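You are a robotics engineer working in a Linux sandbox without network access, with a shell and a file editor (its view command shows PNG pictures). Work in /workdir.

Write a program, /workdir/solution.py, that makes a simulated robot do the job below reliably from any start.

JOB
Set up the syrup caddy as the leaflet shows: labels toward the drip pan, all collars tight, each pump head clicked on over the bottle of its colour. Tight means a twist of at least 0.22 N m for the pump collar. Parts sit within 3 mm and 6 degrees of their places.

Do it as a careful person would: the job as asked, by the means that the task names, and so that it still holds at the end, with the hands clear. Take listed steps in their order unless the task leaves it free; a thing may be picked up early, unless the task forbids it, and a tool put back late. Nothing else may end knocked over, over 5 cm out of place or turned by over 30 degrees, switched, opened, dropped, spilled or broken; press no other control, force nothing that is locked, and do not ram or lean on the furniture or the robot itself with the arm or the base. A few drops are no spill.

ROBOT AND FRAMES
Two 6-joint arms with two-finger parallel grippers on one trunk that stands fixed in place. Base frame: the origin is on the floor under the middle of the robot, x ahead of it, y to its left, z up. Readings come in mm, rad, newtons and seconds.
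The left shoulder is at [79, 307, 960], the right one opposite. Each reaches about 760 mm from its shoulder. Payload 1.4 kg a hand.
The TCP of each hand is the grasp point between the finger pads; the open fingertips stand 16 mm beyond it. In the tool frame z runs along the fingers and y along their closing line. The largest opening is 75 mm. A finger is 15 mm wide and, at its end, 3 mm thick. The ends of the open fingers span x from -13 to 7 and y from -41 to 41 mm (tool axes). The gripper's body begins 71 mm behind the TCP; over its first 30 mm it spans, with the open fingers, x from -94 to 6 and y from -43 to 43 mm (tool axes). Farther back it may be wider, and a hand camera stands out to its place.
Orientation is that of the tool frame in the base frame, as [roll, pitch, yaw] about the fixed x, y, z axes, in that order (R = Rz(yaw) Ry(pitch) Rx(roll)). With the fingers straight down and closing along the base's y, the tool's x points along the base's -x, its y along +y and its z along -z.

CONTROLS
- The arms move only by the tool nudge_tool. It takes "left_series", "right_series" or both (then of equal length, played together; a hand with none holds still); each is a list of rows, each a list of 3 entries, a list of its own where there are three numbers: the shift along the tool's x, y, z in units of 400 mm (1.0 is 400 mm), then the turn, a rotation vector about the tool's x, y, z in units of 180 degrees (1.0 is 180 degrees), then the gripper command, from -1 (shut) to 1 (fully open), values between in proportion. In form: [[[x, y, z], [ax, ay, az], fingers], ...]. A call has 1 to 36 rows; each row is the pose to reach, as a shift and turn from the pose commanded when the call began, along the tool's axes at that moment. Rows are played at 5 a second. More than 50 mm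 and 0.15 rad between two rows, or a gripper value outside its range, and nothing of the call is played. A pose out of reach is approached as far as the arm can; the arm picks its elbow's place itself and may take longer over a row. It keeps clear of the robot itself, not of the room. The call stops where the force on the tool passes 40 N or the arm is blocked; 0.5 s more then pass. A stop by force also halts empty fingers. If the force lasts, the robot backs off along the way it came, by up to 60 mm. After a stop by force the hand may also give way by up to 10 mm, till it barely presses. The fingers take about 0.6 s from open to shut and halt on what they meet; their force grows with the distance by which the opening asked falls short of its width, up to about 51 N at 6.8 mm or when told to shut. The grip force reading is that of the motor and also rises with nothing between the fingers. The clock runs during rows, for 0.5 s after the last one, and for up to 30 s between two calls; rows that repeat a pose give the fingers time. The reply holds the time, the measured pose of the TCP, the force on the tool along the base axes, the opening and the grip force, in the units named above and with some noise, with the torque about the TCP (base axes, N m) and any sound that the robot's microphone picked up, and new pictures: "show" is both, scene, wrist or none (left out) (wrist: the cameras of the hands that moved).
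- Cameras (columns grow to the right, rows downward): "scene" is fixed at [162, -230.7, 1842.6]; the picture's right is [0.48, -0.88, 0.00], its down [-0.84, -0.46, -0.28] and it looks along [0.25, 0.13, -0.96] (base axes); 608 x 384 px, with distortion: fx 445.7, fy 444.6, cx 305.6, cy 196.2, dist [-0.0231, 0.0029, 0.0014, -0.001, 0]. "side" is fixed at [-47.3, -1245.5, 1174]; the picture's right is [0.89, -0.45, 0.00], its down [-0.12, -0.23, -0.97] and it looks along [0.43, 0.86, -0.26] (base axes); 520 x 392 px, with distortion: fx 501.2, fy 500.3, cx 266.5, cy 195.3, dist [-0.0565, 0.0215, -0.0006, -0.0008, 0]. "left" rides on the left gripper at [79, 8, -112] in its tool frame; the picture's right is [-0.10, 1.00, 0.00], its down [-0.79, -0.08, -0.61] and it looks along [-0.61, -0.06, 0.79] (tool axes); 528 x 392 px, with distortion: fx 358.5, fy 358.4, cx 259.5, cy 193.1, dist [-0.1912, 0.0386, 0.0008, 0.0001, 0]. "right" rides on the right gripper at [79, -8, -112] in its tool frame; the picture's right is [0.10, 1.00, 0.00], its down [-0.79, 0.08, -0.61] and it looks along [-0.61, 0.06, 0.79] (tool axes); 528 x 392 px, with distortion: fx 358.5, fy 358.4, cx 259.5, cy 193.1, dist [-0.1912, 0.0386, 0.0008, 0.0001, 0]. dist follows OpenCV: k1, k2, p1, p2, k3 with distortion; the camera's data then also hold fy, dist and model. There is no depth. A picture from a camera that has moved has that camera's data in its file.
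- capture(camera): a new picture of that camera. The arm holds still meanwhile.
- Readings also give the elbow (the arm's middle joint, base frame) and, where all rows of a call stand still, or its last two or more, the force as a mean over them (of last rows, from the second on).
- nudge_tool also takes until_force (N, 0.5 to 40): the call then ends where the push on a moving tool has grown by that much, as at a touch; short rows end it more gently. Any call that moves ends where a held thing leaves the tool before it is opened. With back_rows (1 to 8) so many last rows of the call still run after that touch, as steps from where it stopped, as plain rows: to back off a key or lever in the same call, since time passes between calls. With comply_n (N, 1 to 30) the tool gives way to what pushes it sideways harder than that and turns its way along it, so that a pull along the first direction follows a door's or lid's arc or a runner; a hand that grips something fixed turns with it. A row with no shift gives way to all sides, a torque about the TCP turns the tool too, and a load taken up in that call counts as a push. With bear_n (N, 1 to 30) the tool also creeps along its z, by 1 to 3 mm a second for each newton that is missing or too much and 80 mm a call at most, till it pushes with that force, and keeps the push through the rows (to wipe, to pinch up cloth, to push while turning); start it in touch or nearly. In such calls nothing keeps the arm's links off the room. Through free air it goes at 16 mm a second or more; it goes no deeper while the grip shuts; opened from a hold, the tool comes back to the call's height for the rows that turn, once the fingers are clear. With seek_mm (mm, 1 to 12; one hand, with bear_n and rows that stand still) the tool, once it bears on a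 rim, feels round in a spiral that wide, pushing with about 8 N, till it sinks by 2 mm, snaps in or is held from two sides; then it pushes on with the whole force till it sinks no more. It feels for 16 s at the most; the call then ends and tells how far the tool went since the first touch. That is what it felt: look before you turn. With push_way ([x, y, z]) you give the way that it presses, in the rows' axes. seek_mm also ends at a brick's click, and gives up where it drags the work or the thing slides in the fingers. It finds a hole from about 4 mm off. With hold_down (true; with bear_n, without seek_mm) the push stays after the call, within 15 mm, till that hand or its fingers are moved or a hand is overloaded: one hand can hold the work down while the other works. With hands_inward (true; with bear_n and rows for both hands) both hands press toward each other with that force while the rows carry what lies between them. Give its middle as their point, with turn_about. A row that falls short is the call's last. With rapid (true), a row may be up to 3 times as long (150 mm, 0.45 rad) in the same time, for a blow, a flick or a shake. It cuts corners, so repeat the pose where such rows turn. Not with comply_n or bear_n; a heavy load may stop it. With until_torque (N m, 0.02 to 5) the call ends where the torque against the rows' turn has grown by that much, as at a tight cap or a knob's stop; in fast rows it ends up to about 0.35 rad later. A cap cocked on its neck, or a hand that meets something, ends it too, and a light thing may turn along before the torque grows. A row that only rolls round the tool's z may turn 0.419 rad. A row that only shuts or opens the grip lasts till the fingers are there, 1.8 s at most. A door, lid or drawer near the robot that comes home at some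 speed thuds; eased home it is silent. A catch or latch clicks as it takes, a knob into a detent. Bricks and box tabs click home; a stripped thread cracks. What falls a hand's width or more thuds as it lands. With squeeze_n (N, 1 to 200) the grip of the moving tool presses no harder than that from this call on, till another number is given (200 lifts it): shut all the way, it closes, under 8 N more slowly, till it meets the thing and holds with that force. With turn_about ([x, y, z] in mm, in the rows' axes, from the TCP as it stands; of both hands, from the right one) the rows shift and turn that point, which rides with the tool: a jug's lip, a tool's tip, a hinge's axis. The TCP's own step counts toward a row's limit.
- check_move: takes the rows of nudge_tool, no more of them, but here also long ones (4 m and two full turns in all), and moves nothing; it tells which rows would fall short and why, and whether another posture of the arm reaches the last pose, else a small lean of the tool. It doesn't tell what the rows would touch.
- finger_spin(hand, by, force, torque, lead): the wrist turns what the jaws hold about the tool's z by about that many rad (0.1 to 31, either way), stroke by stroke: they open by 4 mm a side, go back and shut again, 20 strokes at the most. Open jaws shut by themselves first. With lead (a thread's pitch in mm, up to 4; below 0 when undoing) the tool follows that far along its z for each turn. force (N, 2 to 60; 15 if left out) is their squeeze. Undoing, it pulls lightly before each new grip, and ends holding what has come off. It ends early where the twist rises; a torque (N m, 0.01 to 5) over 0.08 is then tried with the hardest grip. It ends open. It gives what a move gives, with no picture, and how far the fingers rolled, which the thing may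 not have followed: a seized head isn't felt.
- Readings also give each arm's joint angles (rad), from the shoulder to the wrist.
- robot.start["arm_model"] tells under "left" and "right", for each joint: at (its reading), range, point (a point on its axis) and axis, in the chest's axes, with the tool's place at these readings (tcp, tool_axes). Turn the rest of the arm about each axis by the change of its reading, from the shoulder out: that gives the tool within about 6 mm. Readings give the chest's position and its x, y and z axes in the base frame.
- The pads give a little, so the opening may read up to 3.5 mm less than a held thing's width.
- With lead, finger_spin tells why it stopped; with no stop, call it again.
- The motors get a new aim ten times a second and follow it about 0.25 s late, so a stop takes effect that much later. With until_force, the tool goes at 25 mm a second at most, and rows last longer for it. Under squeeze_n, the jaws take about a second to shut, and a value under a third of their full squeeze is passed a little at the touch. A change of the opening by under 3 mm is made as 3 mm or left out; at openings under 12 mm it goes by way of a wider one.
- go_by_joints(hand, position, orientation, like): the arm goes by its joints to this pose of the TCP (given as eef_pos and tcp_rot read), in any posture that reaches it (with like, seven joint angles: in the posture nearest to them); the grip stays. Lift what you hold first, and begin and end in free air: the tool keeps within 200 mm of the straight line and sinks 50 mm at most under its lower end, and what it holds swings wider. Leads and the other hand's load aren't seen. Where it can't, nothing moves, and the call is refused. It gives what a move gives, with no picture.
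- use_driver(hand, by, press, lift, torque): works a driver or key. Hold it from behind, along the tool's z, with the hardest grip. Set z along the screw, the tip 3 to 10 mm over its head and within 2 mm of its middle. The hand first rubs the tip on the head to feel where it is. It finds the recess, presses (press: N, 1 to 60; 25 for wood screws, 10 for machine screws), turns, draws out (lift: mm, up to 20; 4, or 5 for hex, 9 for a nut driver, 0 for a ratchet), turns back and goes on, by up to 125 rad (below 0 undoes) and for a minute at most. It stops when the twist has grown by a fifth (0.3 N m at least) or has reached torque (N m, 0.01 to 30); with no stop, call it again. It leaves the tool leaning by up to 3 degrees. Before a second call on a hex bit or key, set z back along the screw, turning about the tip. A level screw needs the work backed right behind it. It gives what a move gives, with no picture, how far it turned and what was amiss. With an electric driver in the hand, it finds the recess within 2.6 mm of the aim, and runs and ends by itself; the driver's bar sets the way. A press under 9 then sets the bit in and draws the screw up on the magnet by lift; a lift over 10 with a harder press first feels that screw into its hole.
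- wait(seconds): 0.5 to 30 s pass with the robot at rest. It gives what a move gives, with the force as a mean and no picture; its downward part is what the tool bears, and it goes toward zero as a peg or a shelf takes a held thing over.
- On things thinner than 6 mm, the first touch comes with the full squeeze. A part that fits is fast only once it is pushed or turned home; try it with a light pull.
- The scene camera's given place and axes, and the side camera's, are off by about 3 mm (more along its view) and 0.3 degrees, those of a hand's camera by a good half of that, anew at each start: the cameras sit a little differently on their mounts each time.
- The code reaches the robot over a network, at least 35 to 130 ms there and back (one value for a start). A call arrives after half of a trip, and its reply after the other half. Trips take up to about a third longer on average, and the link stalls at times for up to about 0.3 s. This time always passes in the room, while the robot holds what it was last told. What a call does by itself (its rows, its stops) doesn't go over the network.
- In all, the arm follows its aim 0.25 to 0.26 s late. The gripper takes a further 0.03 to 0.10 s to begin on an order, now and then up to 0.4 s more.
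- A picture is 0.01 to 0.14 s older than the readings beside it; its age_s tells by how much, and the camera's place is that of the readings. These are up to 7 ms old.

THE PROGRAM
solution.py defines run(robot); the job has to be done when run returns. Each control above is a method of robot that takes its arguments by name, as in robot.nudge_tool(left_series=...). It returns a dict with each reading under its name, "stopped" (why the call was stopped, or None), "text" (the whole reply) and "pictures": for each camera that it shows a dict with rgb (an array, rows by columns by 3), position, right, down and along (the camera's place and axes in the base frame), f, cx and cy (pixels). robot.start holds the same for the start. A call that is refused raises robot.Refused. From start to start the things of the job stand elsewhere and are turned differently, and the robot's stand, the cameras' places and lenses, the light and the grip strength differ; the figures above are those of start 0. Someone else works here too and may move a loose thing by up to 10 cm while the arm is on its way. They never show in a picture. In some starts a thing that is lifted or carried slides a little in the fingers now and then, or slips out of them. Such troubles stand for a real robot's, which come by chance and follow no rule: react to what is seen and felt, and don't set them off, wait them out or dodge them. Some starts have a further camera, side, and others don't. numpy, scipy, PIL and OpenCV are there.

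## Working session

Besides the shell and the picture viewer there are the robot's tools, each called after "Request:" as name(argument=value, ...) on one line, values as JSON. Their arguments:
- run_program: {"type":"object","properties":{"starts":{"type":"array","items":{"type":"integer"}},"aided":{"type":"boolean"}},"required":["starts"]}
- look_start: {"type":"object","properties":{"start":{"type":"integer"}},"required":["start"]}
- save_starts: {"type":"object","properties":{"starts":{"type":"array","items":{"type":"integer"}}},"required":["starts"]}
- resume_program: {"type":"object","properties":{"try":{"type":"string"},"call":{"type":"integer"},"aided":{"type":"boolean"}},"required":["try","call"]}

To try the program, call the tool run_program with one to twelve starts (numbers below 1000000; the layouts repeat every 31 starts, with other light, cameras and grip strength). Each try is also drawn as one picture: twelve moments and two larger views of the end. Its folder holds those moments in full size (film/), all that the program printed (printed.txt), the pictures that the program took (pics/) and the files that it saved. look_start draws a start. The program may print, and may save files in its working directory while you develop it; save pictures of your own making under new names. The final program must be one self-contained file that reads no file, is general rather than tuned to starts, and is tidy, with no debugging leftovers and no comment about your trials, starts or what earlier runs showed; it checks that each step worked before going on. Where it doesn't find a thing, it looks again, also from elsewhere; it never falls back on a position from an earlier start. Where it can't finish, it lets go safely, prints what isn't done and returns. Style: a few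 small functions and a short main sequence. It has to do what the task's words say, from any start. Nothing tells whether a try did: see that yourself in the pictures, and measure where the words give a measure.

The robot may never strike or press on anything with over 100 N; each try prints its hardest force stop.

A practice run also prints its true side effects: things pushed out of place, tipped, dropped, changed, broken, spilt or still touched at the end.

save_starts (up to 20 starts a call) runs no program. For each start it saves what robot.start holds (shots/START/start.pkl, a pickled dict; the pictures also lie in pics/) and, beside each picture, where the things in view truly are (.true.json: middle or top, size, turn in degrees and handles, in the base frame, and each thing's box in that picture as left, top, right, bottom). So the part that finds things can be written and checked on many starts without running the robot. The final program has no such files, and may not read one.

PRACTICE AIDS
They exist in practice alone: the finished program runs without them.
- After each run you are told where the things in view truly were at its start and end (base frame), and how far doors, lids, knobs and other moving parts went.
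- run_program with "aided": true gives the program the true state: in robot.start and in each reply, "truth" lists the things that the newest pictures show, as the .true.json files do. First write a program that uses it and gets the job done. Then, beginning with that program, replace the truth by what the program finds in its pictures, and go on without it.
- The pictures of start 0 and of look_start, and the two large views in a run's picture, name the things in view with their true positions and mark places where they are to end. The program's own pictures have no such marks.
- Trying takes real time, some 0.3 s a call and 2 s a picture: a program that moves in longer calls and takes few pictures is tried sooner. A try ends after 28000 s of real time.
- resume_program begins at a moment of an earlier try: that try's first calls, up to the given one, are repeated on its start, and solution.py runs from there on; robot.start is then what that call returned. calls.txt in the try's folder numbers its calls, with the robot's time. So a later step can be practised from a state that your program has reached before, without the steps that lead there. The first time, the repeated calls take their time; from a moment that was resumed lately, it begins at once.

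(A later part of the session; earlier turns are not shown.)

View /workdir/view/m0.png

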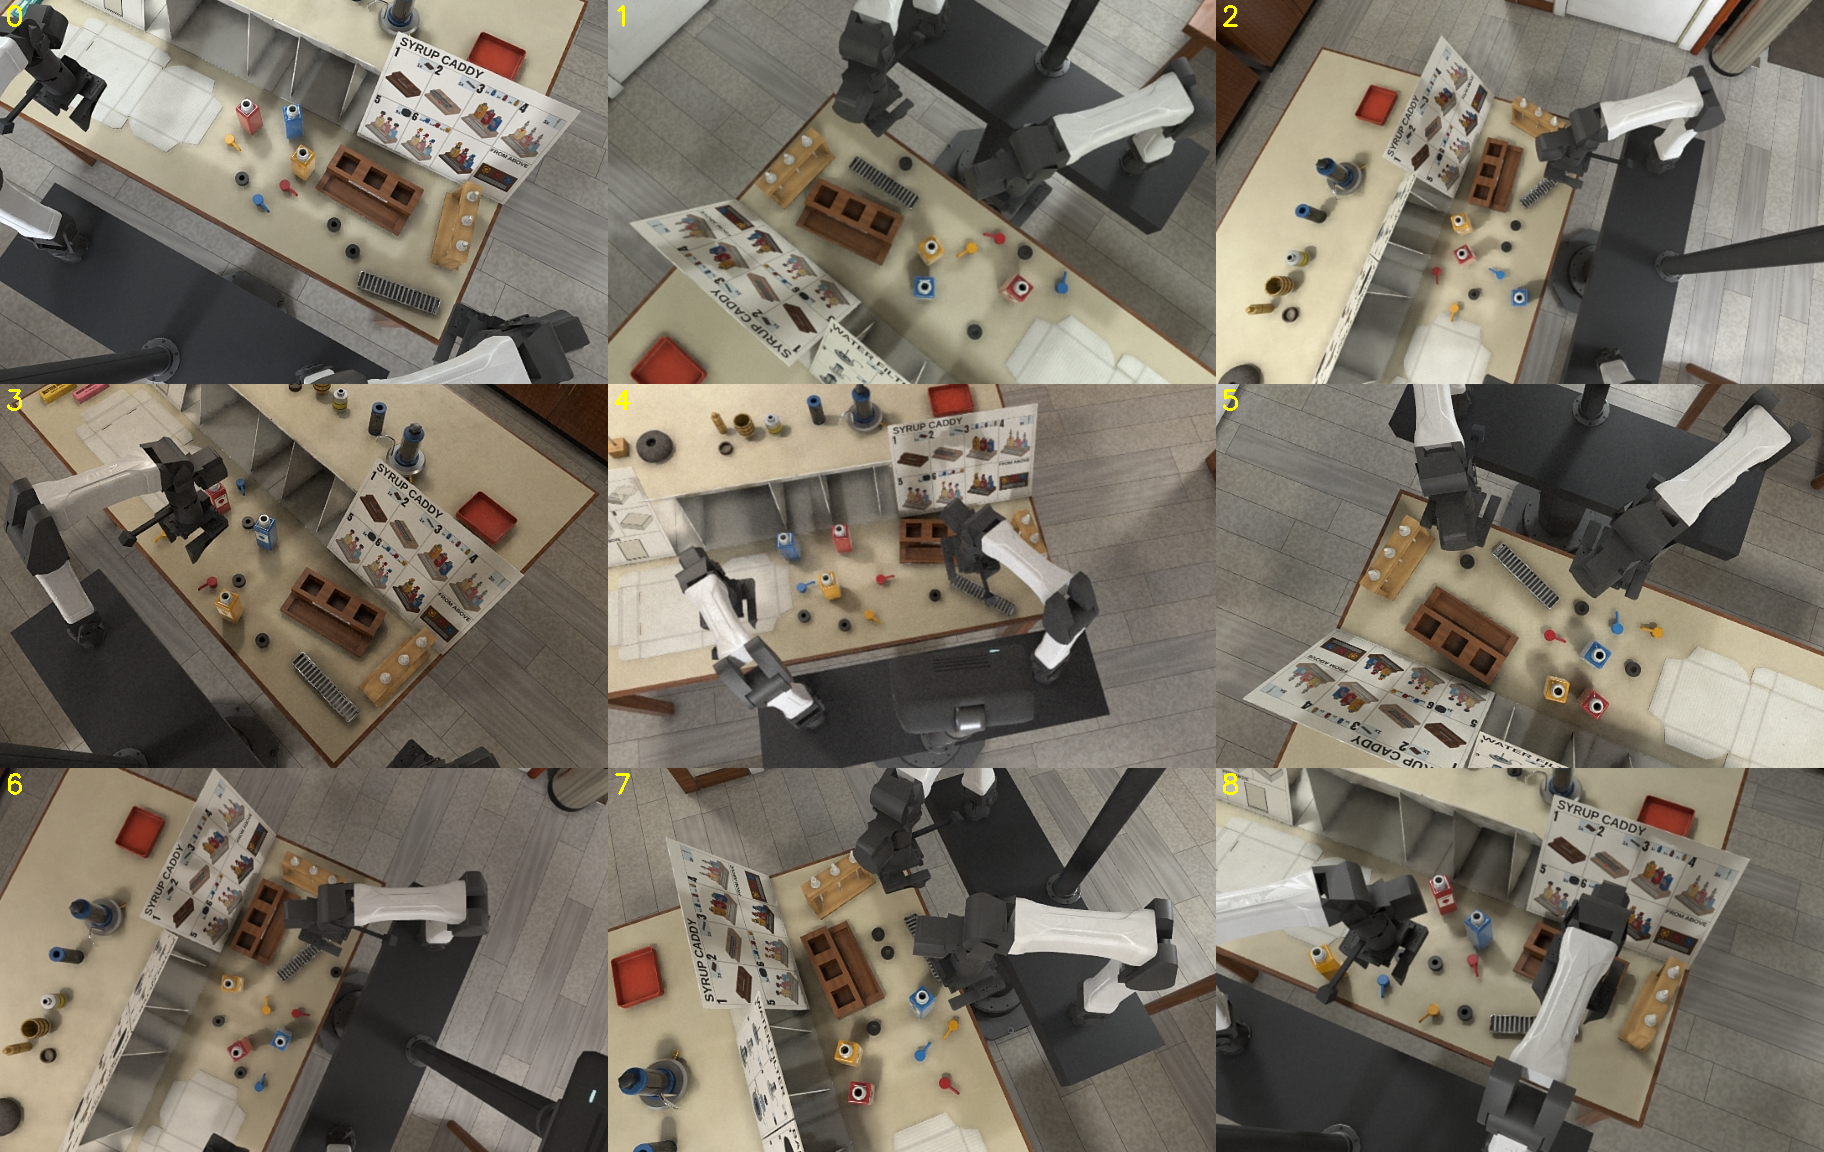

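View /workdir/view/m1.png

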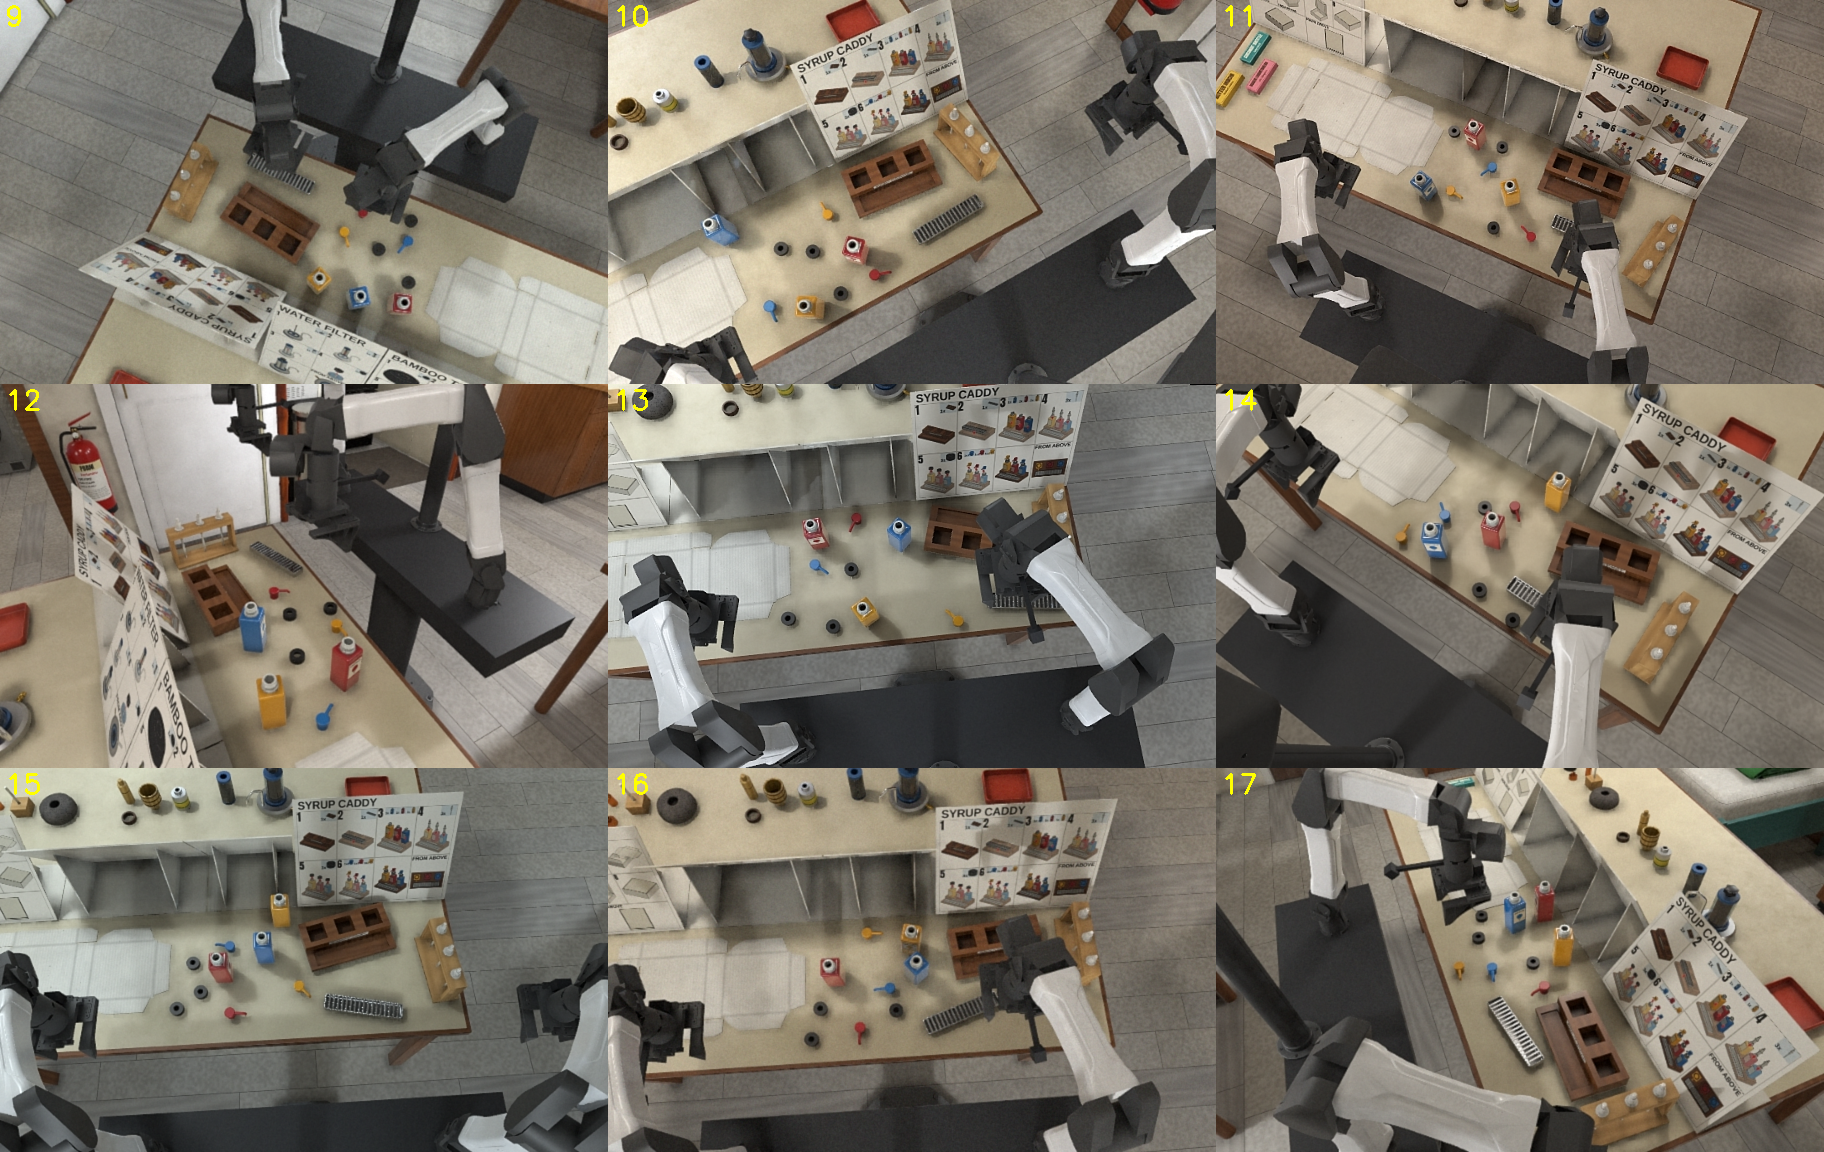

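```bash
cd /workdir; cat > common.py <<'E'
import json,pickle,glob,numpy as np,cv2
def load(s): return pickle.load(open(f'/workdir/shots/{s}/start.pkl','rb'))
def truth(s):
    out=[]
    for f in sorted(glob.glob(f'/workdir/shots/{s}/pics/*.true.json')):
        for t in json.load(open(f))['things']:
            if not any(o['name']==t['name'] and np.allclose(o['centre'],t['centre'],atol=2) for o in out): out.append(t)
    return out
E
python3 -c "
from common import *
for s in range(40):
    T=truth(s)
    def g(n): return ' '.join('(%d,%d,%d)'%(t['centre'][0],t['centre'][1],t['yaw']) for t in T if t['name']==n)
    print(s,'cad',g('syrup caddy'),'pan',g('steel drip pan'),'pump',g('syrup pump'),[t['foot_top_z'] for t in T if t['name']=='syrup caddy'])
    print('    B',g('yellow syrup bottle'),g('red syrup bottle'),g('blue syrup bottle'),'H',g('yellow pump head'),g('red pump head'),g('blue pump head'),'C',g('pump collar'))
names={}
for s in range(40):
    for t in truth(s): names.setdefault(t['name'],set()).add(tuple(t.get('size',[])))
print(names)
"
```

```text
0 cad (529,-218,-92) pan (333,-394,99) pump (479,-461,-79) (538,-449,-79) (597,-438,-79) [[740.0, 782.0]]
    B (502,-42,173) (548,140,167) (589,34,38) H (475,151,-18) (435,-38,-11) (367,3,-20) C (404,84,-157) (370,-253,165) (408,-181,-61)
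1 cad (574,-161,103) pan (441,-161,-86) pump (495,-345,-93) (555,-348,-93) (615,-351,-93) [[740.0, 782.0]]
    B (514,44,72) (464,253,87) (592,85,35) H (455,112,68) (385,145,21) (373,341,-71) C (367,228,95) (596,240,157) (365,-149,-165)
2 cad (544,-139,-87) pan (375,-152,-121) pump (409,-343,-105) (466,-359,-105) (524,-374,-105) [[740.0, 782.0]]
    B (586,64,-144) (541,153,-41) (343,218,108) H (522,327,-174) (611,240,-156) (435,172,80) C (482,256,78) (433,84,116) (427,7,93)
3 cad (531,-17,-75) pan (386,-141,-90) pump (481,-229,-90) (541,-229,-90) (601,-229,-90) [[740.0, 782.0]]
    B (343,162,-67) (523,437,-7) (549,260,-68) H (342,468,-91) (343,265,-102) (608,442,-26) C (351,52,116) (547,342,31) (413,220,165)
4 cad (499,-119,-101) pan (316,-208,50) pump (363,-379,-82) (422,-370,-82) (482,-361,-82) [[740.0, 782.0]]
    B (409,219,-174) (547,164,-4) (550,321,85) H (304,114,-48) (417,60,5) (437,291,17) C (349,309,-3) (301,198,67) (341,-73,-38)
5 cad (556,-90,-100) pan (367,-2,67) pump (388,-291,-100) (447,-301,-100) (506,-312,-100) [[740.0, 782.0]]
    B (591,161,-81) (590,249,72) (488,216,-104) H (381,330,4) (482,120,179) (394,246,-69) C (484,321,-33) (391,155,19) (387,-150,161)
6 cad (514,-160,-90) pan (362,-113,66) pump (377,-340,-92) (437,-342,-92) (497,-345,-92) [[740.0, 782.0]]
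    B (520,53,-72) (418,216,56) (320,139,87) H (406,72,25) (298,53,-73) (322,290,1) C (391,293,0) (520,179,-177) (252,-110,123)
7 cad (545,-38,-84) pan (318,-17,95) pump (420,-278,-73) (478,-260,-73) (535,-243,-73) [[740.0, 782.0]]
    B (594,185,-123) (596,280,-117) (391,132,111) H (347,214,123) (400,339,-146) (426,238,-60) C (420,-39,90) (522,139,-80) (426,-98,84)
8 cad (500,-273,-94) pan (339,-244,110) pump (416,-469,-97) (475,-477,-97) (535,-484,-97) [[740.0, 782.0]]
    B (284,240,-128) (545,75,-45) (493,-43,160) H (271,-13,-118) (418,-61,-50) (290,114,-65) C (307,-86,135) (392,30,-178) (377,112,4)
9 cad (452,-131,-99) pan (313,-164,-94) pump (383,-374,-88) (443,-373,-88) (503,-371,-88) [[740.0, 782.0]]
    B (552,50,-26) (527,262,-74) (554,159,-146) H (411,72,128) (314,86,-76) (368,227,71) C (295,221,93) (405,167,-90) (457,272,-147)
10 cad (539,25,-95) pan (372,-53,-87) pump (466,-205,-80) (525,-195,-80) (584,-184,-80) [[740.0, 782.0]]
    B (330,349,61) (401,195,-132) (608,469,180) H (545,219,93) (328,167,-17) (372,442,-90) C (508,362,64) (333,276,40) (463,294,61)
11 cad (617,-65,-89) pan (480,-126,90) pump (444,-303,-103) (502,-316,-103) (561,-329,-103) [[740.0, 782.0]]
    B (495,114,42) (616,280,-97) (414,346,-14) H (439,266,-9) (415,25,154) (543,207,-120) C (617,355,178) (629,201,10) (392,122,87)
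12 cad (546,-84,-85) pan (349,-183,109) pump (468,-314,-85) (528,-309,-85) (587,-304,-85) [[740.0, 782.0]]
    B (560,290,76) (391,278,-165) (523,101,-125) H (329,159,-174) (403,-30,-112) (469,338,-56) C (454,180,-120) (310,79,17) (412,51,169)
13 cad (539,-152,74) pan (345,-266,-97) pump (464,-359,-92) (524,-361,-92) (584,-364,-92) [[740.0, 782.0]]
    B (350,144,-148) (569,255,-85) (542,41,135) H (321,-74,129) (604,159,-121) (488,258,-40) C (331,234,53) (364,346,-148) (478,177,92)
14 cad (588,-128,-77) pan (419,-70,-91) pump (435,-331,-91) (495,-331,-91) (555,-332,-91) [[740.0, 782.0]]
    B (669,61,91) (495,129,104) (395,229,-60) H (378,322,103) (583,125,-40) (481,278,144) C (364,81,116) (550,200,166) (348,-28,-152)
15 cad (596,-144,-77) pan (401,-168,78) pump (440,-383,-84) (500,-376,-84) (560,-370,-84) [[740.0, 782.0]]
    B (669,32,90) (513,190,0) (562,79,-180) H (454,-16,-48) (402,159,-6) (593,188,166) C (425,311,97) (550,274,-180) (467,251,8)
16 cad (547,-265,-83) pan (382,-158,-71) pump (468,-467,-91) (528,-468,-91) (588,-470,-91) [[740.0, 782.0]]
    B (569,-43,-104) (495,157,89) (492,-50,38) H (608,58,-3) (344,99,-94) (455,34,-178) C (339,221,-31) (398,7,110) (415,199,157)
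17 cad (518,-167,-94) pan (393,-79,-80) pump (465,-352,-93) (525,-355,-93) (585,-359,-93) [[740.0, 782.0]]
    B (587,84,-110) (605,249,-99) (515,239,10) H (321,131,-12) (491,4,-75) (399,97,-14) C (403,231,-149) (437,307,61) (511,95,170)
18 cad (555,-110,-91) pan (379,-131,-138) pump (373,-313,-79) (432,-301,-79) (490,-289,-79) [[740.0, 782.0]]
    B (527,102,-83) (367,369,80) (532,196,33) H (351,35,-27) (383,161,-118) (350,251,63) C (491,344,178) (520,287,-12) (460,150,8)
19 cad (543,-116,-95) pan (413,-81,-90) pump (447,-359,-84) (507,-354,-84) (566,-348,-84) [[740.0, 782.0]]
    B (502,118,-151) (597,80,174) (390,131,-36) H (481,209,91) (339,-167,-5) (570,292,-172) C (364,230,-162) (315,-2,-47) (615,181,155)
20 cad (623,-13,-92) pan (424,-63,-95) pump (446,-252,-97) (506,-260,-97) (565,-267,-97) [[740.0, 782.0]]
    B (478,100,117) (545,271,75) (626,217,16) H (656,347,148) (477,187,55) (503,353,-111) C (374,374,-65) (365,118,-166) (399,228,68)
21 cad (555,-87,85) pan (378,-81,59) pump (439,-329,-90) (499,-329,-90) (559,-329,-90) [[740.0, 782.0]]
    B (554,101,23) (494,227,101) (393,347,-154) H (633,107,-179) (616,181,0) (322,169,41) C (340,239,-33) (401,112,70) (560,232,170)
22 cad (561,-66,-92) pan (447,8,-86) pump (412,-277,-86) (472,-272,-86) (532,-268,-86) [[740.0, 782.0]]
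    B (417,189,-9) (551,347,-169) (546,161,-118) H (371,-78,-124) (515,266,-113) (385,266,175) C (423,435,75) (463,366,26) (362,127,81)
23 cad (549,-180,-102) pan (398,-183,-92) pump (372,-421,-74) (430,-404,-74) (488,-388,-74) [[740.0, 782.0]]
    B (504,22,-57) (561,189,-50) (454,207,-8) H (371,301,-168) (424,54,-44) (343,203,-82) C (311,64,121) (328,-16,-52) (328,-123,-38)
24 cad (482,-229,-94) pan (269,-278,-90) pump (374,-438,-93) (434,-441,-93) (494,-444,-93) [[740.0, 782.0]]
    B (373,154,101) (481,169,63) (484,33,-15) H (353,42,98) (357,-130,112) (292,102,95) C (516,-60,-132) (361,-38,2) (441,-40,53)
25 cad (609,-210,-91) pan (435,-231,132) pump (407,-426,-81) (466,-417,-81) (525,-407,-81) [[740.0, 782.0]]
    B (573,-29,-119) (620,136,26) (652,250,178) H (381,184,126) (401,-30,72) (401,42,-160) C (478,36,164) (459,116,110) (537,142,88)
26 cad (560,64,-101) pan (524,-156,-19) pump (444,-275,-92) (504,-277,-92) (564,-279,-92) [[740.0, 782.0]]
    B (651,292,52) (564,331,97) (462,273,153) H (546,252,-93) (382,-15,38) (377,278,-175) C (431,139,70) (411,356,102) (414,59,-132)
27 cad (481,-83,-90) pan (344,-56,68) pump (397,-334,-89) (457,-333,-89) (517,-332,-89) [[740.0, 782.0]]
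    B (439,270,-4) (513,249,100) (597,86,69) H (355,114,-170) (420,110,-44) (412,194,-65) C (386,362,20) (520,341,-91) (527,137,114)
28 cad (452,-165,-101) pan (294,-121,92) pump (330,-351,-94) (390,-356,-94) (449,-360,-94) [[740.0, 782.0]]
    B (260,124,38) (485,303,131) (493,60,-4) H (388,135,-104) (216,-49,165) (294,277,-84) C (221,222,0) (377,37,34) (498,129,16)
29 cad (544,-73,97) pan (402,-28,-95) pump (414,-313,-90) (474,-313,-90) (534,-313,-90) [[740.0, 782.0]]
    B (358,258,-179) (576,269,-2) (445,121,-52) H (510,324,-30) (336,164,123) (587,104,-74) C (346,378,-63) (308,-8,127) (313,-141,60)
30 cad (474,-371,-78) pan (318,-411,-92) pump (420,-550,-90) (480,-550,-90) (540,-550,-90) [[740.0, 782.0]]
    B (520,-140,49) (561,113,162) (284,-240,30) H (408,-30,35) (531,-3,-134) (281,-8,60) C (271,-97,-155) (252,123,77) (390,65,12)
31 cad (529,-218,-92) pan (333,-394,99) pump (479,-461,-79) (538,-449,-79) (597,-438,-79) [[740.0, 782.0]]
    B (502,-42,173) (548,140,167) (589,34,38) H (475,151,-18) (435,-38,-11) (367,3,-20) C (404,84,-157) (370,-253,165) (408,-181,-61)
32 cad (574,-161,103) pan (441,-161,-86) pump (495,-345,-93) (555,-348,-93) (615,-351,-93) [[740.0, 782.0]]
    B (514,44,72) (464,253,87) (592,85,35) H (455,112,68) (385,145,21) (373,341,-71) C (367,228,95) (596,240,157) (365,-149,-165)
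33 cad (544,-139,-87) pan (375,-152,-121) pump (409,-343,-105) (466,-359,-105) (524,-374,-105) [[740.0, 782.0]]
    B (586,64,-144) (541,153,-41) (343,218,108) H (522,327,-174) (611,240,-156) (435,172,80) C (482,256,78) (433,84,116) (427,7,93)
34 cad (531,-17,-75) pan (386,-141,-90) pump (481,-229,-90) (541,-229,-90) (601,-229,-90) [[740.0, 782.0]]
    B (343,162,-67) (523,437,-7) (549,260,-68) H (342,468,-91) (343,265,-102) (608,442,-26) C (351,52,116) (547,342,31) (413,220,165)
35 cad (499,-119,-101) pan (316,-208,50) pump (363,-379,-82) (422,-370,-82) (482,-361,-82) [[740.0, 782.0]]
    B (409,219,-174) (547,164,-4) (550,321,85) H (304,114,-48) (417,60,5) (437,291,17) C (349,309,-3) (301,198,67) (341,-73,-38)
36 cad (556,-90,-100) pan (367,-2,67) pump (388,-291,-100) (447,-301,-100) (506,-312,-100) [[740.0, 782.0]]
    B (591,161,-81) (590,249,72) (488,216,-104) H (381,330,4) (482,120,179) (394,246,-69) C (484,321,-33) (391,155,19) (387,-150,161)
37 cad (514,-160,-90) pan (362,-113,66) pump (377,-340,-92) (437,-342,-92) (497,-345,-92) [[740.0, 782.0]]
    B (520,53,-72) (418,216,56) (320,139,87) H (406,72,25) (298,53,-73) (322,290,1) C (391,293,0) (520,179,-177) (252,-110,123)
38 cad (545,-38,-84) pan (318,-17,95) pump (420,-278,-73) (478,-260,-73) (535,-243,-73) [[740.0, 782.0]]
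    B (594,185,-123) (596,280,-117) (391,132,111) H (347,214,123) (400,339,-146) (426,238,-60) C (420,-39,90) (522,139,-80) (426,-98,84)
39 cad (500,-273,-94) pan (339,-244,110) pump (416,-469,-97) (475,-477,-97) (535,-484,-97) [[740.0, 782.0]]
    B (284,240,-128) (545,75,-45) (493,-43,160) H (271,-13,-118) (418,-61,-50) (290,114,-65) C (307,-86,135) (392,30,-178) (377,112,4)
{'syrup caddy': {(240.0, 130.0, 42.0)}, 'yellow syrup bottle': {(46.0, 46.0, 126.0)}, 'syrup pump': {(24.0, 24.0, 134.0)}, 'red syrup bottle': {(46.0, 46.0, 126.0)}, 'blue syrup bottle': {(46.0, 46.0, 126.0)}, 'steel drip pan': {(200.0, 40.0, 18.0)}, 'pump collar': {(36.0, 35.0, 16.0)}, 'yellow pump head': {(27.0, 56.0, 25.0)}, 'red pump head': {(27.0, 56.0, 25.0)}, 'blue pump head': {(27.0, 56.0, 25.0)}, 'white welcome box right back ear': {()}, 'white welcome box right lid wing': {()}, 'pump rack': {(190.0, 70.0, 112.0)}, 'white welcome box lid flap': {()}, 'white welcome box right side': {()}}
```

Request:
look_start(start=15)

```text
clock: 0.0
left_eef_pos: [273.2, 449.0, 978.8]
left_tcp_rot: [3.138, -0.01, 3.141]
left_ft_force: [-0.3, -1.0, 0.5]
left_moment: [-0.02, 0.0, 0.06]
left_width: 75.0
left_gripper_force: 0.0
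left_joint angles: [-0.52, 0.103, 0.0, 1.724, 1.323, 1.58, -0.52]
left_elbow: [101.0, 323.0, 1222.9]
right_eef_pos: [251.8, -479.4, 979.2]
right_tcp_rot: [-3.121, -0.005, 3.134]
right_ft_force: [-0.1, 0.1, 0.6]
right_moment: [-0.02, -0.01, -0.02]
right_width: 75.0
right_gripper_force: 0.1
right_joint angles: [-0.639, 0.086, 0.0, 1.742, 1.307, 1.59, -0.634]
right_elbow: [94.1, -325.1, 1222.9]
chest position: [-0.1, -0.1, 960.1]
chest axes: [[1.0, -0.0004, 0.0], [0.0004, 1.0, 0.0], [0.0, 0.0, 1.0]]
pictures: runs/003_start15/pics/000_scene.png, runs/003_start15/pics/000_right.png, runs/003_start15/pics/000_left.png, runs/003_start15/pics/000_side.png
```

View /workdir/runs/003_start15/pics/000_scene.png

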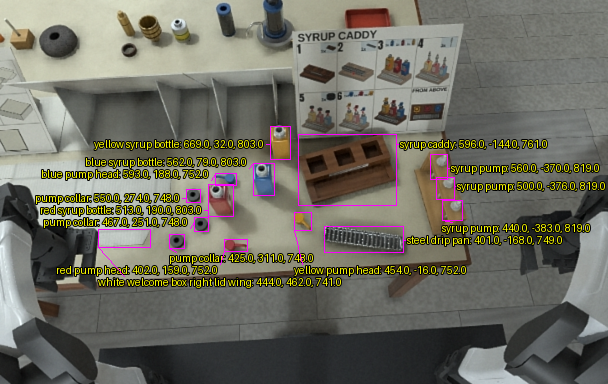

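```bash
cd /workdir; cat >> common.py <<'E'
def project(cam,P):
    P=np.atleast_2d(np.asarray(P,float))-cam['position']
    x=P@cam['right'];y=P@cam['down'];z=P@cam['along']
    x=x/z;y=y/z;r2=x*x+y*y;k1,k2,p1,p2,k3=cam['dist']
    g=1+k1*r2+k2*r2*r2+k3*r2**3
    return np.c_[cam['f']*(x*g+2*p1*x*y+p2*(r2+2*x*x))+cam['cx'],cam['fy']*(y*g+p1*(r2+2*y*y)+2*p2*x*y)+cam['cy']]
def ortho(cam,z,x0=150,x1=900,y0=-650,y1=600,s=1.0):
    xs=np.arange(x1,x0,-s);ys=np.arange(y1,y0,-s)
    X,Y=np.meshgrid(xs,ys,indexing='ij')
    uv=project(cam,np.c_[X.ravel(),Y.ravel(),np.full(X.size,z)]).astype(np.float32).reshape(*X.shape,2)
    return cv2.remap(cam['rgb'],uv[...,0],uv[...,1],cv2.INTER_CUBIC)
E
python3 -c "
from common import *
ims=[]
for s in range(31):
    cam=load(s)['pictures']['scene']
    c=[t for t in truth(s) if t['name']=='syrup caddy'][0]['centre']
    im=ortho(cam,800,c[0]-50,c[0]+400,c[1]-350,c[1]+200,1.8)[...,::-1].copy()[:249,:305]
    cv2.putText(im,str(s),(5,25),0,0.9,(0,255,255),2)
    ims.append(im)
ims+= [ims[0]*0]*5
cv2.imwrite('view/a.png',np.vstack([np.hstack(ims[i*6:i*6+6]) for i in range(6)]))
for s in range(31): print(s,[t for t in truth(s) if t['name']=='pump rack'])
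"
```

```text
0 []
1 [{'name': 'pump rack', 'centre': [555.0, -348.0, 796.0], 'size': [190.0, 70.0, 112.0], 'yaw': -3.0, 'tilt': 0, 'foot_top_z': [740.0, 852.0], 'box': [-25, 202, 58, 345]}]
2 []
3 [{'name': 'pump rack', 'centre': [541.0, -229.0, 796.0], 'size': [190.0, 70.0, 112.0], 'yaw': 0.0, 'tilt': 0, 'foot_top_z': [740.0, 852.0], 'box': [-26, 195, 15, 298]}]
4 []
5 [{'name': 'pump rack', 'centre': [447.0, -301.0, 796.0], 'size': [190.0, 70.0, 112.0], 'yaw': -10.0, 'tilt': 0, 'foot_top_z': [740.0, 852.0], 'box': [-23, 114, 35, 270]}]
6 []
7 [{'name': 'pump rack', 'centre': [478.0, -260.0, 796.0], 'size': [190.0, 70.0, 112.0], 'yaw': 17.0, 'tilt': 0, 'foot_top_z': [740.0, 852.0], 'box': [-24, 132, 44, 273]}]
8 [{'name': 'pump rack', 'centre': [475.0, -477.0, 796.0], 'size': [190.0, 70.0, 112.0], 'yaw': -7.0, 'tilt': 0, 'foot_top_z': [740.0, 852.0], 'box': [-25, 209, 12, 303]}]
9 [{'name': 'pump rack', 'centre': [443.0, -373.0, 796.0], 'size': [190.0, 70.0, 112.0], 'yaw': 2.0, 'tilt': 0, 'foot_top_z': [740.0, 852.0], 'box': [-25, 182, -8, 223]}]
10 []
11 [{'name': 'pump rack', 'centre': [502.0, -316.0, 796.0], 'size': [190.0, 70.0, 112.0], 'yaw': -13.0, 'tilt': 0, 'foot_top_z': [740.0, 852.0]}]
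12 [{'name': 'pump rack', 'centre': [528.0, -309.0, 796.0], 'size': [190.0, 70.0, 112.0], 'yaw': 5.0, 'tilt': 0, 'foot_top_z': [740.0, 852.0], 'box': [-25, 170, 47, 329]}]
13 []
14 []
15 []
16 []
17 [{'name': 'pump rack', 'centre': [525.0, -355.0, 796.0], 'size': [190.0, 70.0, 112.0], 'yaw': -3.0, 'tilt': 0, 'foot_top_z': [740.0, 852.0], 'box': [-24, 259, 8, 318]}]
18 [{'name': 'pump rack', 'centre': [432.0, -301.0, 796.0], 'size': [190.0, 70.0, 112.0], 'yaw': 11.0, 'tilt': 0, 'foot_top_z': [740.0, 852.0], 'box': [-24, 136, 36, 282]}]
19 []
20 [{'name': 'pump rack', 'centre': [506.0, -260.0, 796.0], 'size': [190.0, 70.0, 112.0], 'yaw': -7.0, 'tilt': 0, 'foot_top_z': [740.0, 852.0]}]
21 [{'name': 'pump rack', 'centre': [499.0, -329.0, 796.0], 'size': [190.0, 70.0, 112.0], 'yaw': 0.0, 'tilt': 0, 'foot_top_z': [740.0, 852.0]}]
22 [{'name': 'pump rack', 'centre': [472.0, -272.0, 796.0], 'size': [190.0, 70.0, 112.0], 'yaw': 4.0, 'tilt': 0, 'foot_top_z': [740.0, 852.0]}]
23 [{'name': 'pump rack', 'centre': [430.0, -404.0, 796.0], 'size': [190.0, 70.0, 112.0], 'yaw': 16.0, 'tilt': 0, 'foot_top_z': [740.0, 852.0], 'box': [-25, 228, -7, 264]}]
24 []
25 [{'name': 'pump rack', 'centre': [466.0, -417.0, 796.0], 'size': [190.0, 70.0, 112.0], 'yaw': 9.0, 'tilt': 0, 'foot_top_z': [740.0, 852.0]}]
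26 [{'name': 'pump rack', 'centre': [504.0, -277.0, 796.0], 'size': [190.0, 70.0, 112.0], 'yaw': -2.0, 'tilt': 0, 'foot_top_z': [740.0, 852.0]}]
27 [{'name': 'pump rack', 'centre': [457.0, -333.0, 796.0], 'size': [190.0, 70.0, 112.0], 'yaw': 1.0, 'tilt': 0, 'foot_top_z': [740.0, 852.0], 'box': [-26, 199, -4, 248]}]
28 [{'name': 'pump rack', 'centre': [390.0, -356.0, 796.0], 'size': [190.0, 70.0, 112.0], 'yaw': -4.0, 'tilt': 0, 'foot_top_z': [740.0, 852.0]}]
29 [{'name': 'pump rack', 'centre': [474.0, -313.0, 796.0], 'size': [190.0, 70.0, 112.0], 'yaw': 0.0, 'tilt': 0, 'foot_top_z': [740.0, 852.0], 'box': [-25, 223, -17, 239]}]
30 []
```

View /workdir/view/a.png

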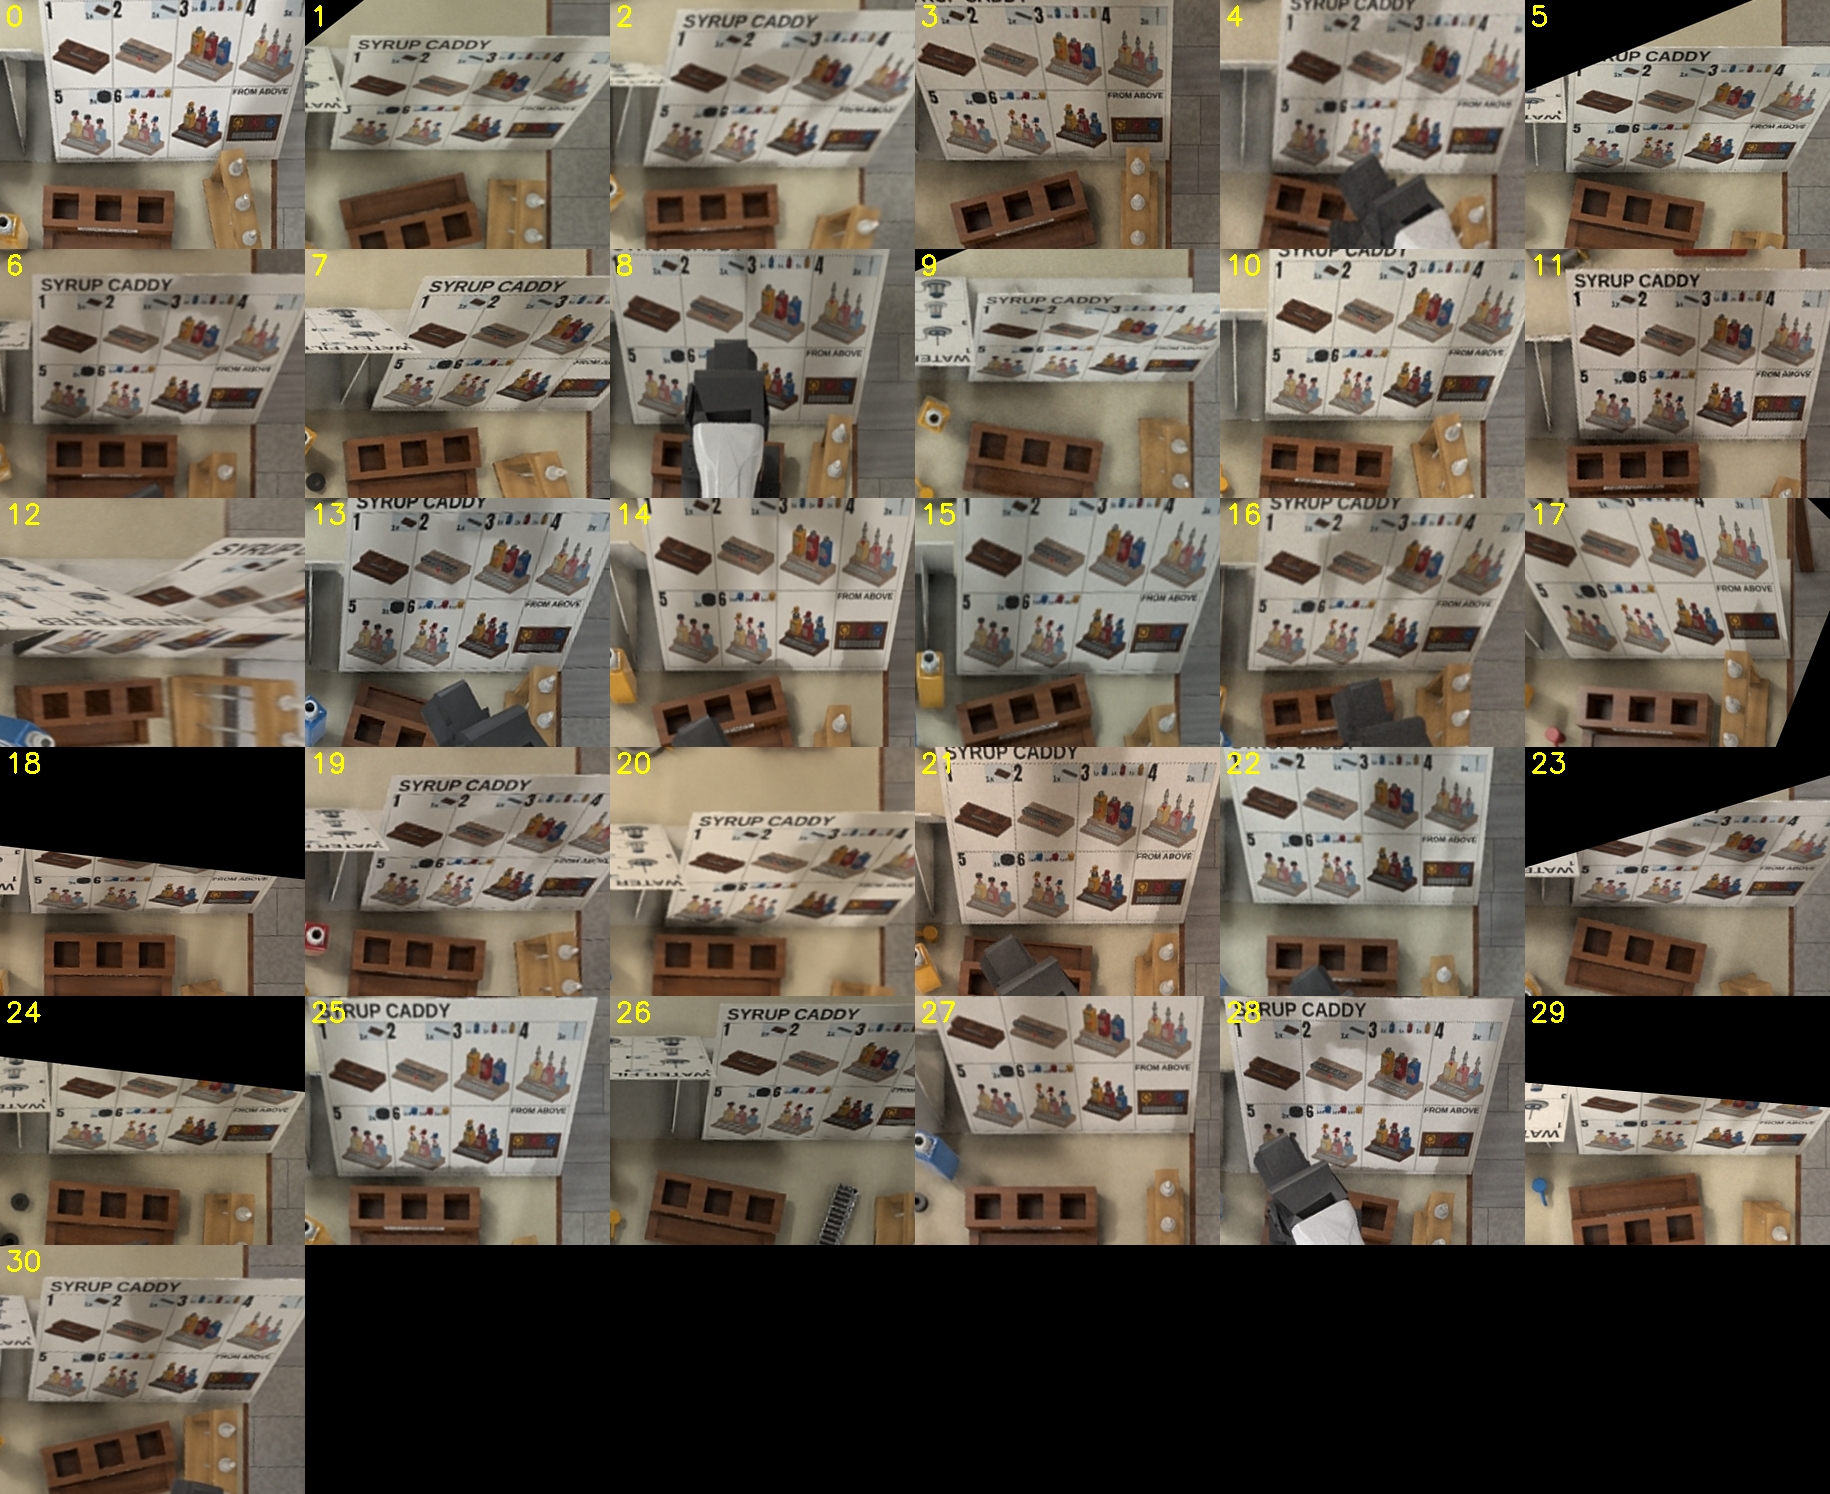

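```bash
cd /workdir; cat > k0.py <<'E'
from common import *
from scipy.spatial.transform import Rotation as Rot
np.set_printoptions(precision=3,suppress=True,linewidth=160)
for s in (0,5):
  D=load(s)
  for side in ('left','right'):
    m=D['arm_model'][side]
    at=np.array(m['at']);P=np.array(m['point']);A=np.array(m['axis']);tcp=np.array(m['tcp']);T=np.array(m['tool_axes']).T
    q=np.array([0,0,0,np.pi/2,np.pi/2,np.pi/2,0])
    R=np.eye(3);t=np.zeros(3)
    print(s,side)
    for j in range(7):
        if j==2: continue
        print(j,R@P[j]+t,R@A[j])
        Rj=Rot.from_rotvec(A[j]/np.linalg.norm(A[j])*(q[j]-at[j])).as_matrix()
        t=R@(P[j]-Rj@P[j])+t;R=R@Rj
    print(R@tcp+t);print((R@T).T.ravel())
E
python3 k0.py
```

```text
0 left
0 [ 60.  300.  -40.9] [ 0.  0. -1.]
1 [ 79.981 300.017  -0.   ] [0. 1. 0.]
3 [ 80.034 299.949 264.035] [ 0.  1. -0.]
4 [324.988 299.929 323.948] [ 0.  1. -0.]
5 [364.504 299.991 250.031] [ 1. -0. -0.]
6 [325.084 300.012 214.736] [-0. -0.  1.]
[281.057 299.942  83.674]
[-1.  0. -0.  0.  1.  0.  0.  0. -1.]
0 right
0 [  60.  -300.   -40.9] [0. 0. 1.]
1 [  80.011 -299.915    0.   ] [-0.  1.  0.]
3 [  80.059 -299.975  264.05 ] [-0.  1. -0.]
4 [ 325.037 -299.943  324.036] [-0.  1. -0.]
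5 [ 364.5   -299.986  250.007] [-1. -0. -0.]
6 [ 325.033 -299.978  214.714] [ 0.  0. -1.]
[ 281.044 -299.914   83.681]
[-1. -0. -0. -0.  1.  0.  0.  0. -1.]
5 left
0 [ 60.  300.  -40.9] [ 0.  0. -1.]
1 [ 80.041 299.951   0.   ] [-0.  1.  0.]
3 [ 79.991 299.972 264.028] [-0.  1. -0.]
4 [325.028 299.993 324.032] [-0.  1. -0.]
5 [364.528 300.025 250.017] [1. 0. 0.]
6 [324.981 300.046 214.728] [-0.  0.  1.]
[281.025 300.007  83.669]
[-1. -0. -0.  0.  1. -0.  0. -0. -1.]
5 right
0 [  60.  -300.   -40.9] [0. 0. 1.]
1 [  80.048 -299.989    0.   ] [0. 1. 0.]
3 [  79.982 -299.97   263.946] [0. 1. 0.]
4 [ 324.997 -299.941  324.009] [ 0.  1. -0.]
5 [ 364.486 -299.968  250.034] [-1.  0. -0.]
6 [ 324.965 -300.011  214.703] [ 0.  0. -1.]
[ 281.063 -300.032   83.691]
[-1. -0. -0. -0.  1.  0.  0.  0. -1.]
```

```bash
cd /workdir; cat > kin.py <<'E'
import numpy as np
from scipy.spatial.transform import Rotation as Rot
SIGN={'left':1,'right':-1}
LOW=np.array([-2.583,-1.536,0.035,-1.536,0.035,-2.059]);HIGH=np.array([3.019,2.059,3.054,1.536,3.107,2.059])
def rot(axis,a): return Rot.from_rotvec(np.asarray(axis,float)*a).as_matrix()
def pose(R,p):
    T=np.eye(4);T[:3,:3]=R;T[:3,3]=p;return T
def screws(side):
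    s=SIGN[side];y=300*s
    P=np.array([[60,y,920],[80,y,960],[80,y,1224],[325,y,1284],[325,y,1210],[325,y,1175]],float)
    A=np.array([[0,0,-s],[0,1,0],[0,1,0],[0,1,0],[s,0,0],[0,0,s]],float)
    return P,A,pose(np.diag([-1.,1,-1]),[281,y,1043.7])
Q0=np.array([0,0,np.pi/2,np.pi/2,np.pi/2,0])
def fk(side,q,full=False):
    P,A,M=screws(side);T=np.eye(4);ps=[];axs=[]
    for j in range(6):
        ps.append(T[:3,:3]@P[j]+T[:3,3]);axs.append(T[:3,:3]@A[j])
        R=rot(A[j],q[j]-Q0[j]);T=T@pose(R,P[j]-R@P[j])
    return (T@M,np.array(ps),np.array(axs)) if full else T@M
def ik(side,T):
    s=SIGN[side];x,y,z=T[:3,0],T[:3,1],T[:3,2]
    w=T[:3,3]-44*x-166.3*z-[60,300*s,960]
    az=np.arctan2(w[1],w[0]);r=np.array([np.cos(az),np.sin(az),0]);n=np.array([-r[1],r[0],0])
    zr,zn,zu=z@r,z@n,z[2]
    pitch=np.arctan2(-zr,-zu);q5=np.arcsin(np.clip(zn,-1,1))*s
    a=np.array([np.hypot(w[0],w[1])-20+74*np.sin(pitch),w[2]+74*np.cos(pitch)])
    L1,L2=264,np.hypot(245,60);d=np.hypot(*a)
    c=(d*d-L1*L1-L2*L2)/(2*L1*L2)
    if abs(c)>1: return None
    b=np.arccos(c);q2=np.arctan2(a[0],a[1])-np.arctan2(L2*np.sin(b),L1+L2*np.cos(b));q3=b+np.arctan2(60,245)
    q4=pitch+np.pi-q2-q3
    e=r*np.cos(pitch)-np.array([0,0,1])*np.sin(pitch)
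    q6=np.arctan2(np.cross(-e,x)@(-z),-e@x)*s
    return np.array([-s*az,q2,q3,q4,q5+np.pi/2,q6])
def tool(p,yaw,tilt):
    return pose(rot([0,0,1],yaw)@rot([0,1,0],-tilt)@np.diag([-1.,1,-1]),p)
def ok(side,T,m=0.03):
    q=ik(side,T)
    return q is not None and np.all(q>LOW+m) and np.all(q<HIGH-m) and q[2]>0.5
if __name__=='__main__':
    from common import *
    rng=np.random.default_rng(0)
    for side in SIGN:
        for i in range(3):
            q=np.array([0.3,0.8,1.4,0.6,1.57,0])+rng.normal(size=6)*.3
            print(np.abs(ik(side,fk(side,q))-q).max())
        D=load(3);q=np.delete(D[side+'_joint angles'],2);print(fk(side,q)[:3,3],D[side+'_eef_pos'])
    def mintilt(side,p,yaw=None):
        if yaw is None: yaw=np.arctan2(p[1]-300*SIGN[side],p[0]-60)
        for t in range(0,90,2):
            if ok(side,tool(p,yaw,np.radians(t))): return t
        return 99
    for s in range(31):
        c=[t for t in truth(s) if t['name']=='syrup caddy'][0];a=np.radians(c['yaw'])
        u=np.array([np.cos(a),np.sin(a)]);v=np.array([-u[1],u[0]])
        out=[]
        for k in (-1,0,1):
            p=np.array(c['centre'][:2])+v*30+u*74*k
            out.append([[mintilt(side,[*p,z]) for z in (875,915,1000)] for side in ('left','right')])
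        print(s,out)
E
python3 kin.py
```

```text
6.661338147750939e-16
6.661338147750939e-16
2.6645352591003757e-15
[330.41196827 265.14781946 981.48905571] [330.3, 265.0, 981.7]
8.881784197001252e-16
7.771561172376096e-16
1.7763568394002505e-15
[ 299.45097187 -399.35061983  979.64219776] [299.5, -399.4, 979.5]
0 [[[50, 52, 60], [16, 20, 28]], [[64, 66, 72], [12, 14, 24]], [[99, 99, 99], [10, 12, 22]]]
1 [[[70, 72, 78], [12, 14, 24]], [[50, 52, 60], [10, 14, 24]], [[36, 38, 46], [12, 16, 26]]]
2 [[[38, 42, 50], [24, 28, 36]], [[50, 52, 60], [18, 22, 32]], [[66, 68, 74], [16, 20, 28]]]
3 [[[18, 22, 30], [34, 36, 44]], [[30, 32, 42], [28, 30, 40]], [[42, 46, 54], [24, 28, 36]]]
4 [[[32, 34, 44], [20, 22, 32]], [[40, 42, 50], [10, 14, 24]], [[50, 52, 60], [2, 6, 16]]]
5 [[[38, 42, 50], [34, 36, 46]], [[46, 48, 56], [24, 28, 36]], [[56, 58, 66], [16, 20, 30]]]
6 [[[36, 40, 48], [16, 20, 30]], [[48, 52, 58], [10, 14, 24]], [[64, 66, 72], [8, 10, 20]]]
7 [[[26, 30, 38], [34, 38, 46]], [[36, 38, 46], [28, 30, 40]], [[48, 50, 58], [22, 26, 36]]]
8 [[[54, 56, 64], [6, 10, 20]], [[72, 74, 80], [2, 6, 18]], [[99, 99, 99], [2, 6, 16]]]
9 [[[24, 28, 36], [8, 12, 22]], [[34, 36, 46], [0, 4, 14]], [[46, 48, 56], [0, 0, 10]]]
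10 [[[22, 26, 34], [44, 46, 54]], [[28, 32, 40], [34, 36, 44]], [[36, 38, 46], [24, 26, 36]]]
11 [[[46, 48, 56], [48, 50, 58]], [[54, 58, 64], [40, 42, 50]], [[68, 70, 76], [34, 38, 46]]]
12 [[[32, 34, 42], [30, 32, 42]], [[42, 44, 52], [24, 26, 36]], [[56, 58, 64], [20, 22, 32]]]
13 [[[50, 52, 60], [0, 0, 12]], [[40, 42, 50], [4, 8, 18]], [[32, 36, 44], [16, 18, 28]]]
14 [[[42, 46, 54], [32, 34, 44]], [[56, 60, 66], [30, 32, 40]], [[78, 80, 86], [28, 32, 40]]]
15 [[[46, 48, 56], [32, 34, 44]], [[62, 64, 70], [30, 32, 42]], [[99, 99, 99], [30, 34, 42]]]
16 [[[58, 60, 68], [14, 18, 28]], [[82, 84, 99], [14, 18, 28]], [[99, 99, 99], [16, 20, 28]]]
17 [[[40, 42, 50], [18, 22, 30]], [[50, 54, 60], [12, 14, 24]], [[66, 68, 74], [6, 10, 20]]]
18 [[[38, 42, 50], [30, 34, 42]], [[48, 50, 58], [24, 26, 36]], [[62, 64, 70], [18, 22, 30]]]
19 [[[38, 40, 48], [28, 30, 40]], [[48, 50, 58], [20, 24, 32]], [[60, 62, 68], [14, 18, 28]]]
20 [[[42, 46, 52], [56, 58, 66]], [[50, 52, 60], [46, 48, 56]], [[60, 62, 68], [38, 42, 50]]]
21 [[[44, 46, 54], [6, 8, 20]], [[34, 36, 44], [12, 16, 26]], [[24, 28, 36], [22, 26, 34]]]
22 [[[34, 38, 46], [36, 38, 48]], [[44, 46, 54], [28, 32, 40]], [[54, 56, 64], [22, 24, 34]]]
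23 [[[50, 54, 60], [24, 28, 36]], [[60, 62, 70], [16, 20, 30]], [[76, 78, 84], [10, 14, 24]]]
24 [[[44, 46, 54], [4, 8, 18]], [[56, 58, 66], [0, 4, 14]], [[76, 78, 84], [0, 2, 14]]]
25 [[[66, 68, 74], [34, 36, 44]], [[99, 99, 99], [30, 32, 40]], [[99, 99, 99], [28, 30, 40]]]
26 [[[26, 28, 38], [56, 58, 64]], [[28, 32, 40], [42, 44, 52]], [[34, 36, 44], [30, 34, 42]]]
27 [[[20, 24, 32], [18, 22, 30]], [[30, 34, 42], [10, 14, 24]], [[42, 46, 52], [4, 6, 18]]]
28 [[[30, 34, 42], [6, 8, 20]], [[40, 42, 50], [0, 2, 12]], [[52, 54, 62], [0, 0, 8]]]
29 [[[44, 46, 54], [6, 10, 20]], [[30, 34, 42], [12, 14, 24]], [[18, 22, 32], [18, 22, 30]]]
30 [[[68, 68, 76], [0, 0, 10]], [[99, 99, 99], [0, 2, 14]], [[99, 99, 99], [4, 8, 18]]]
```

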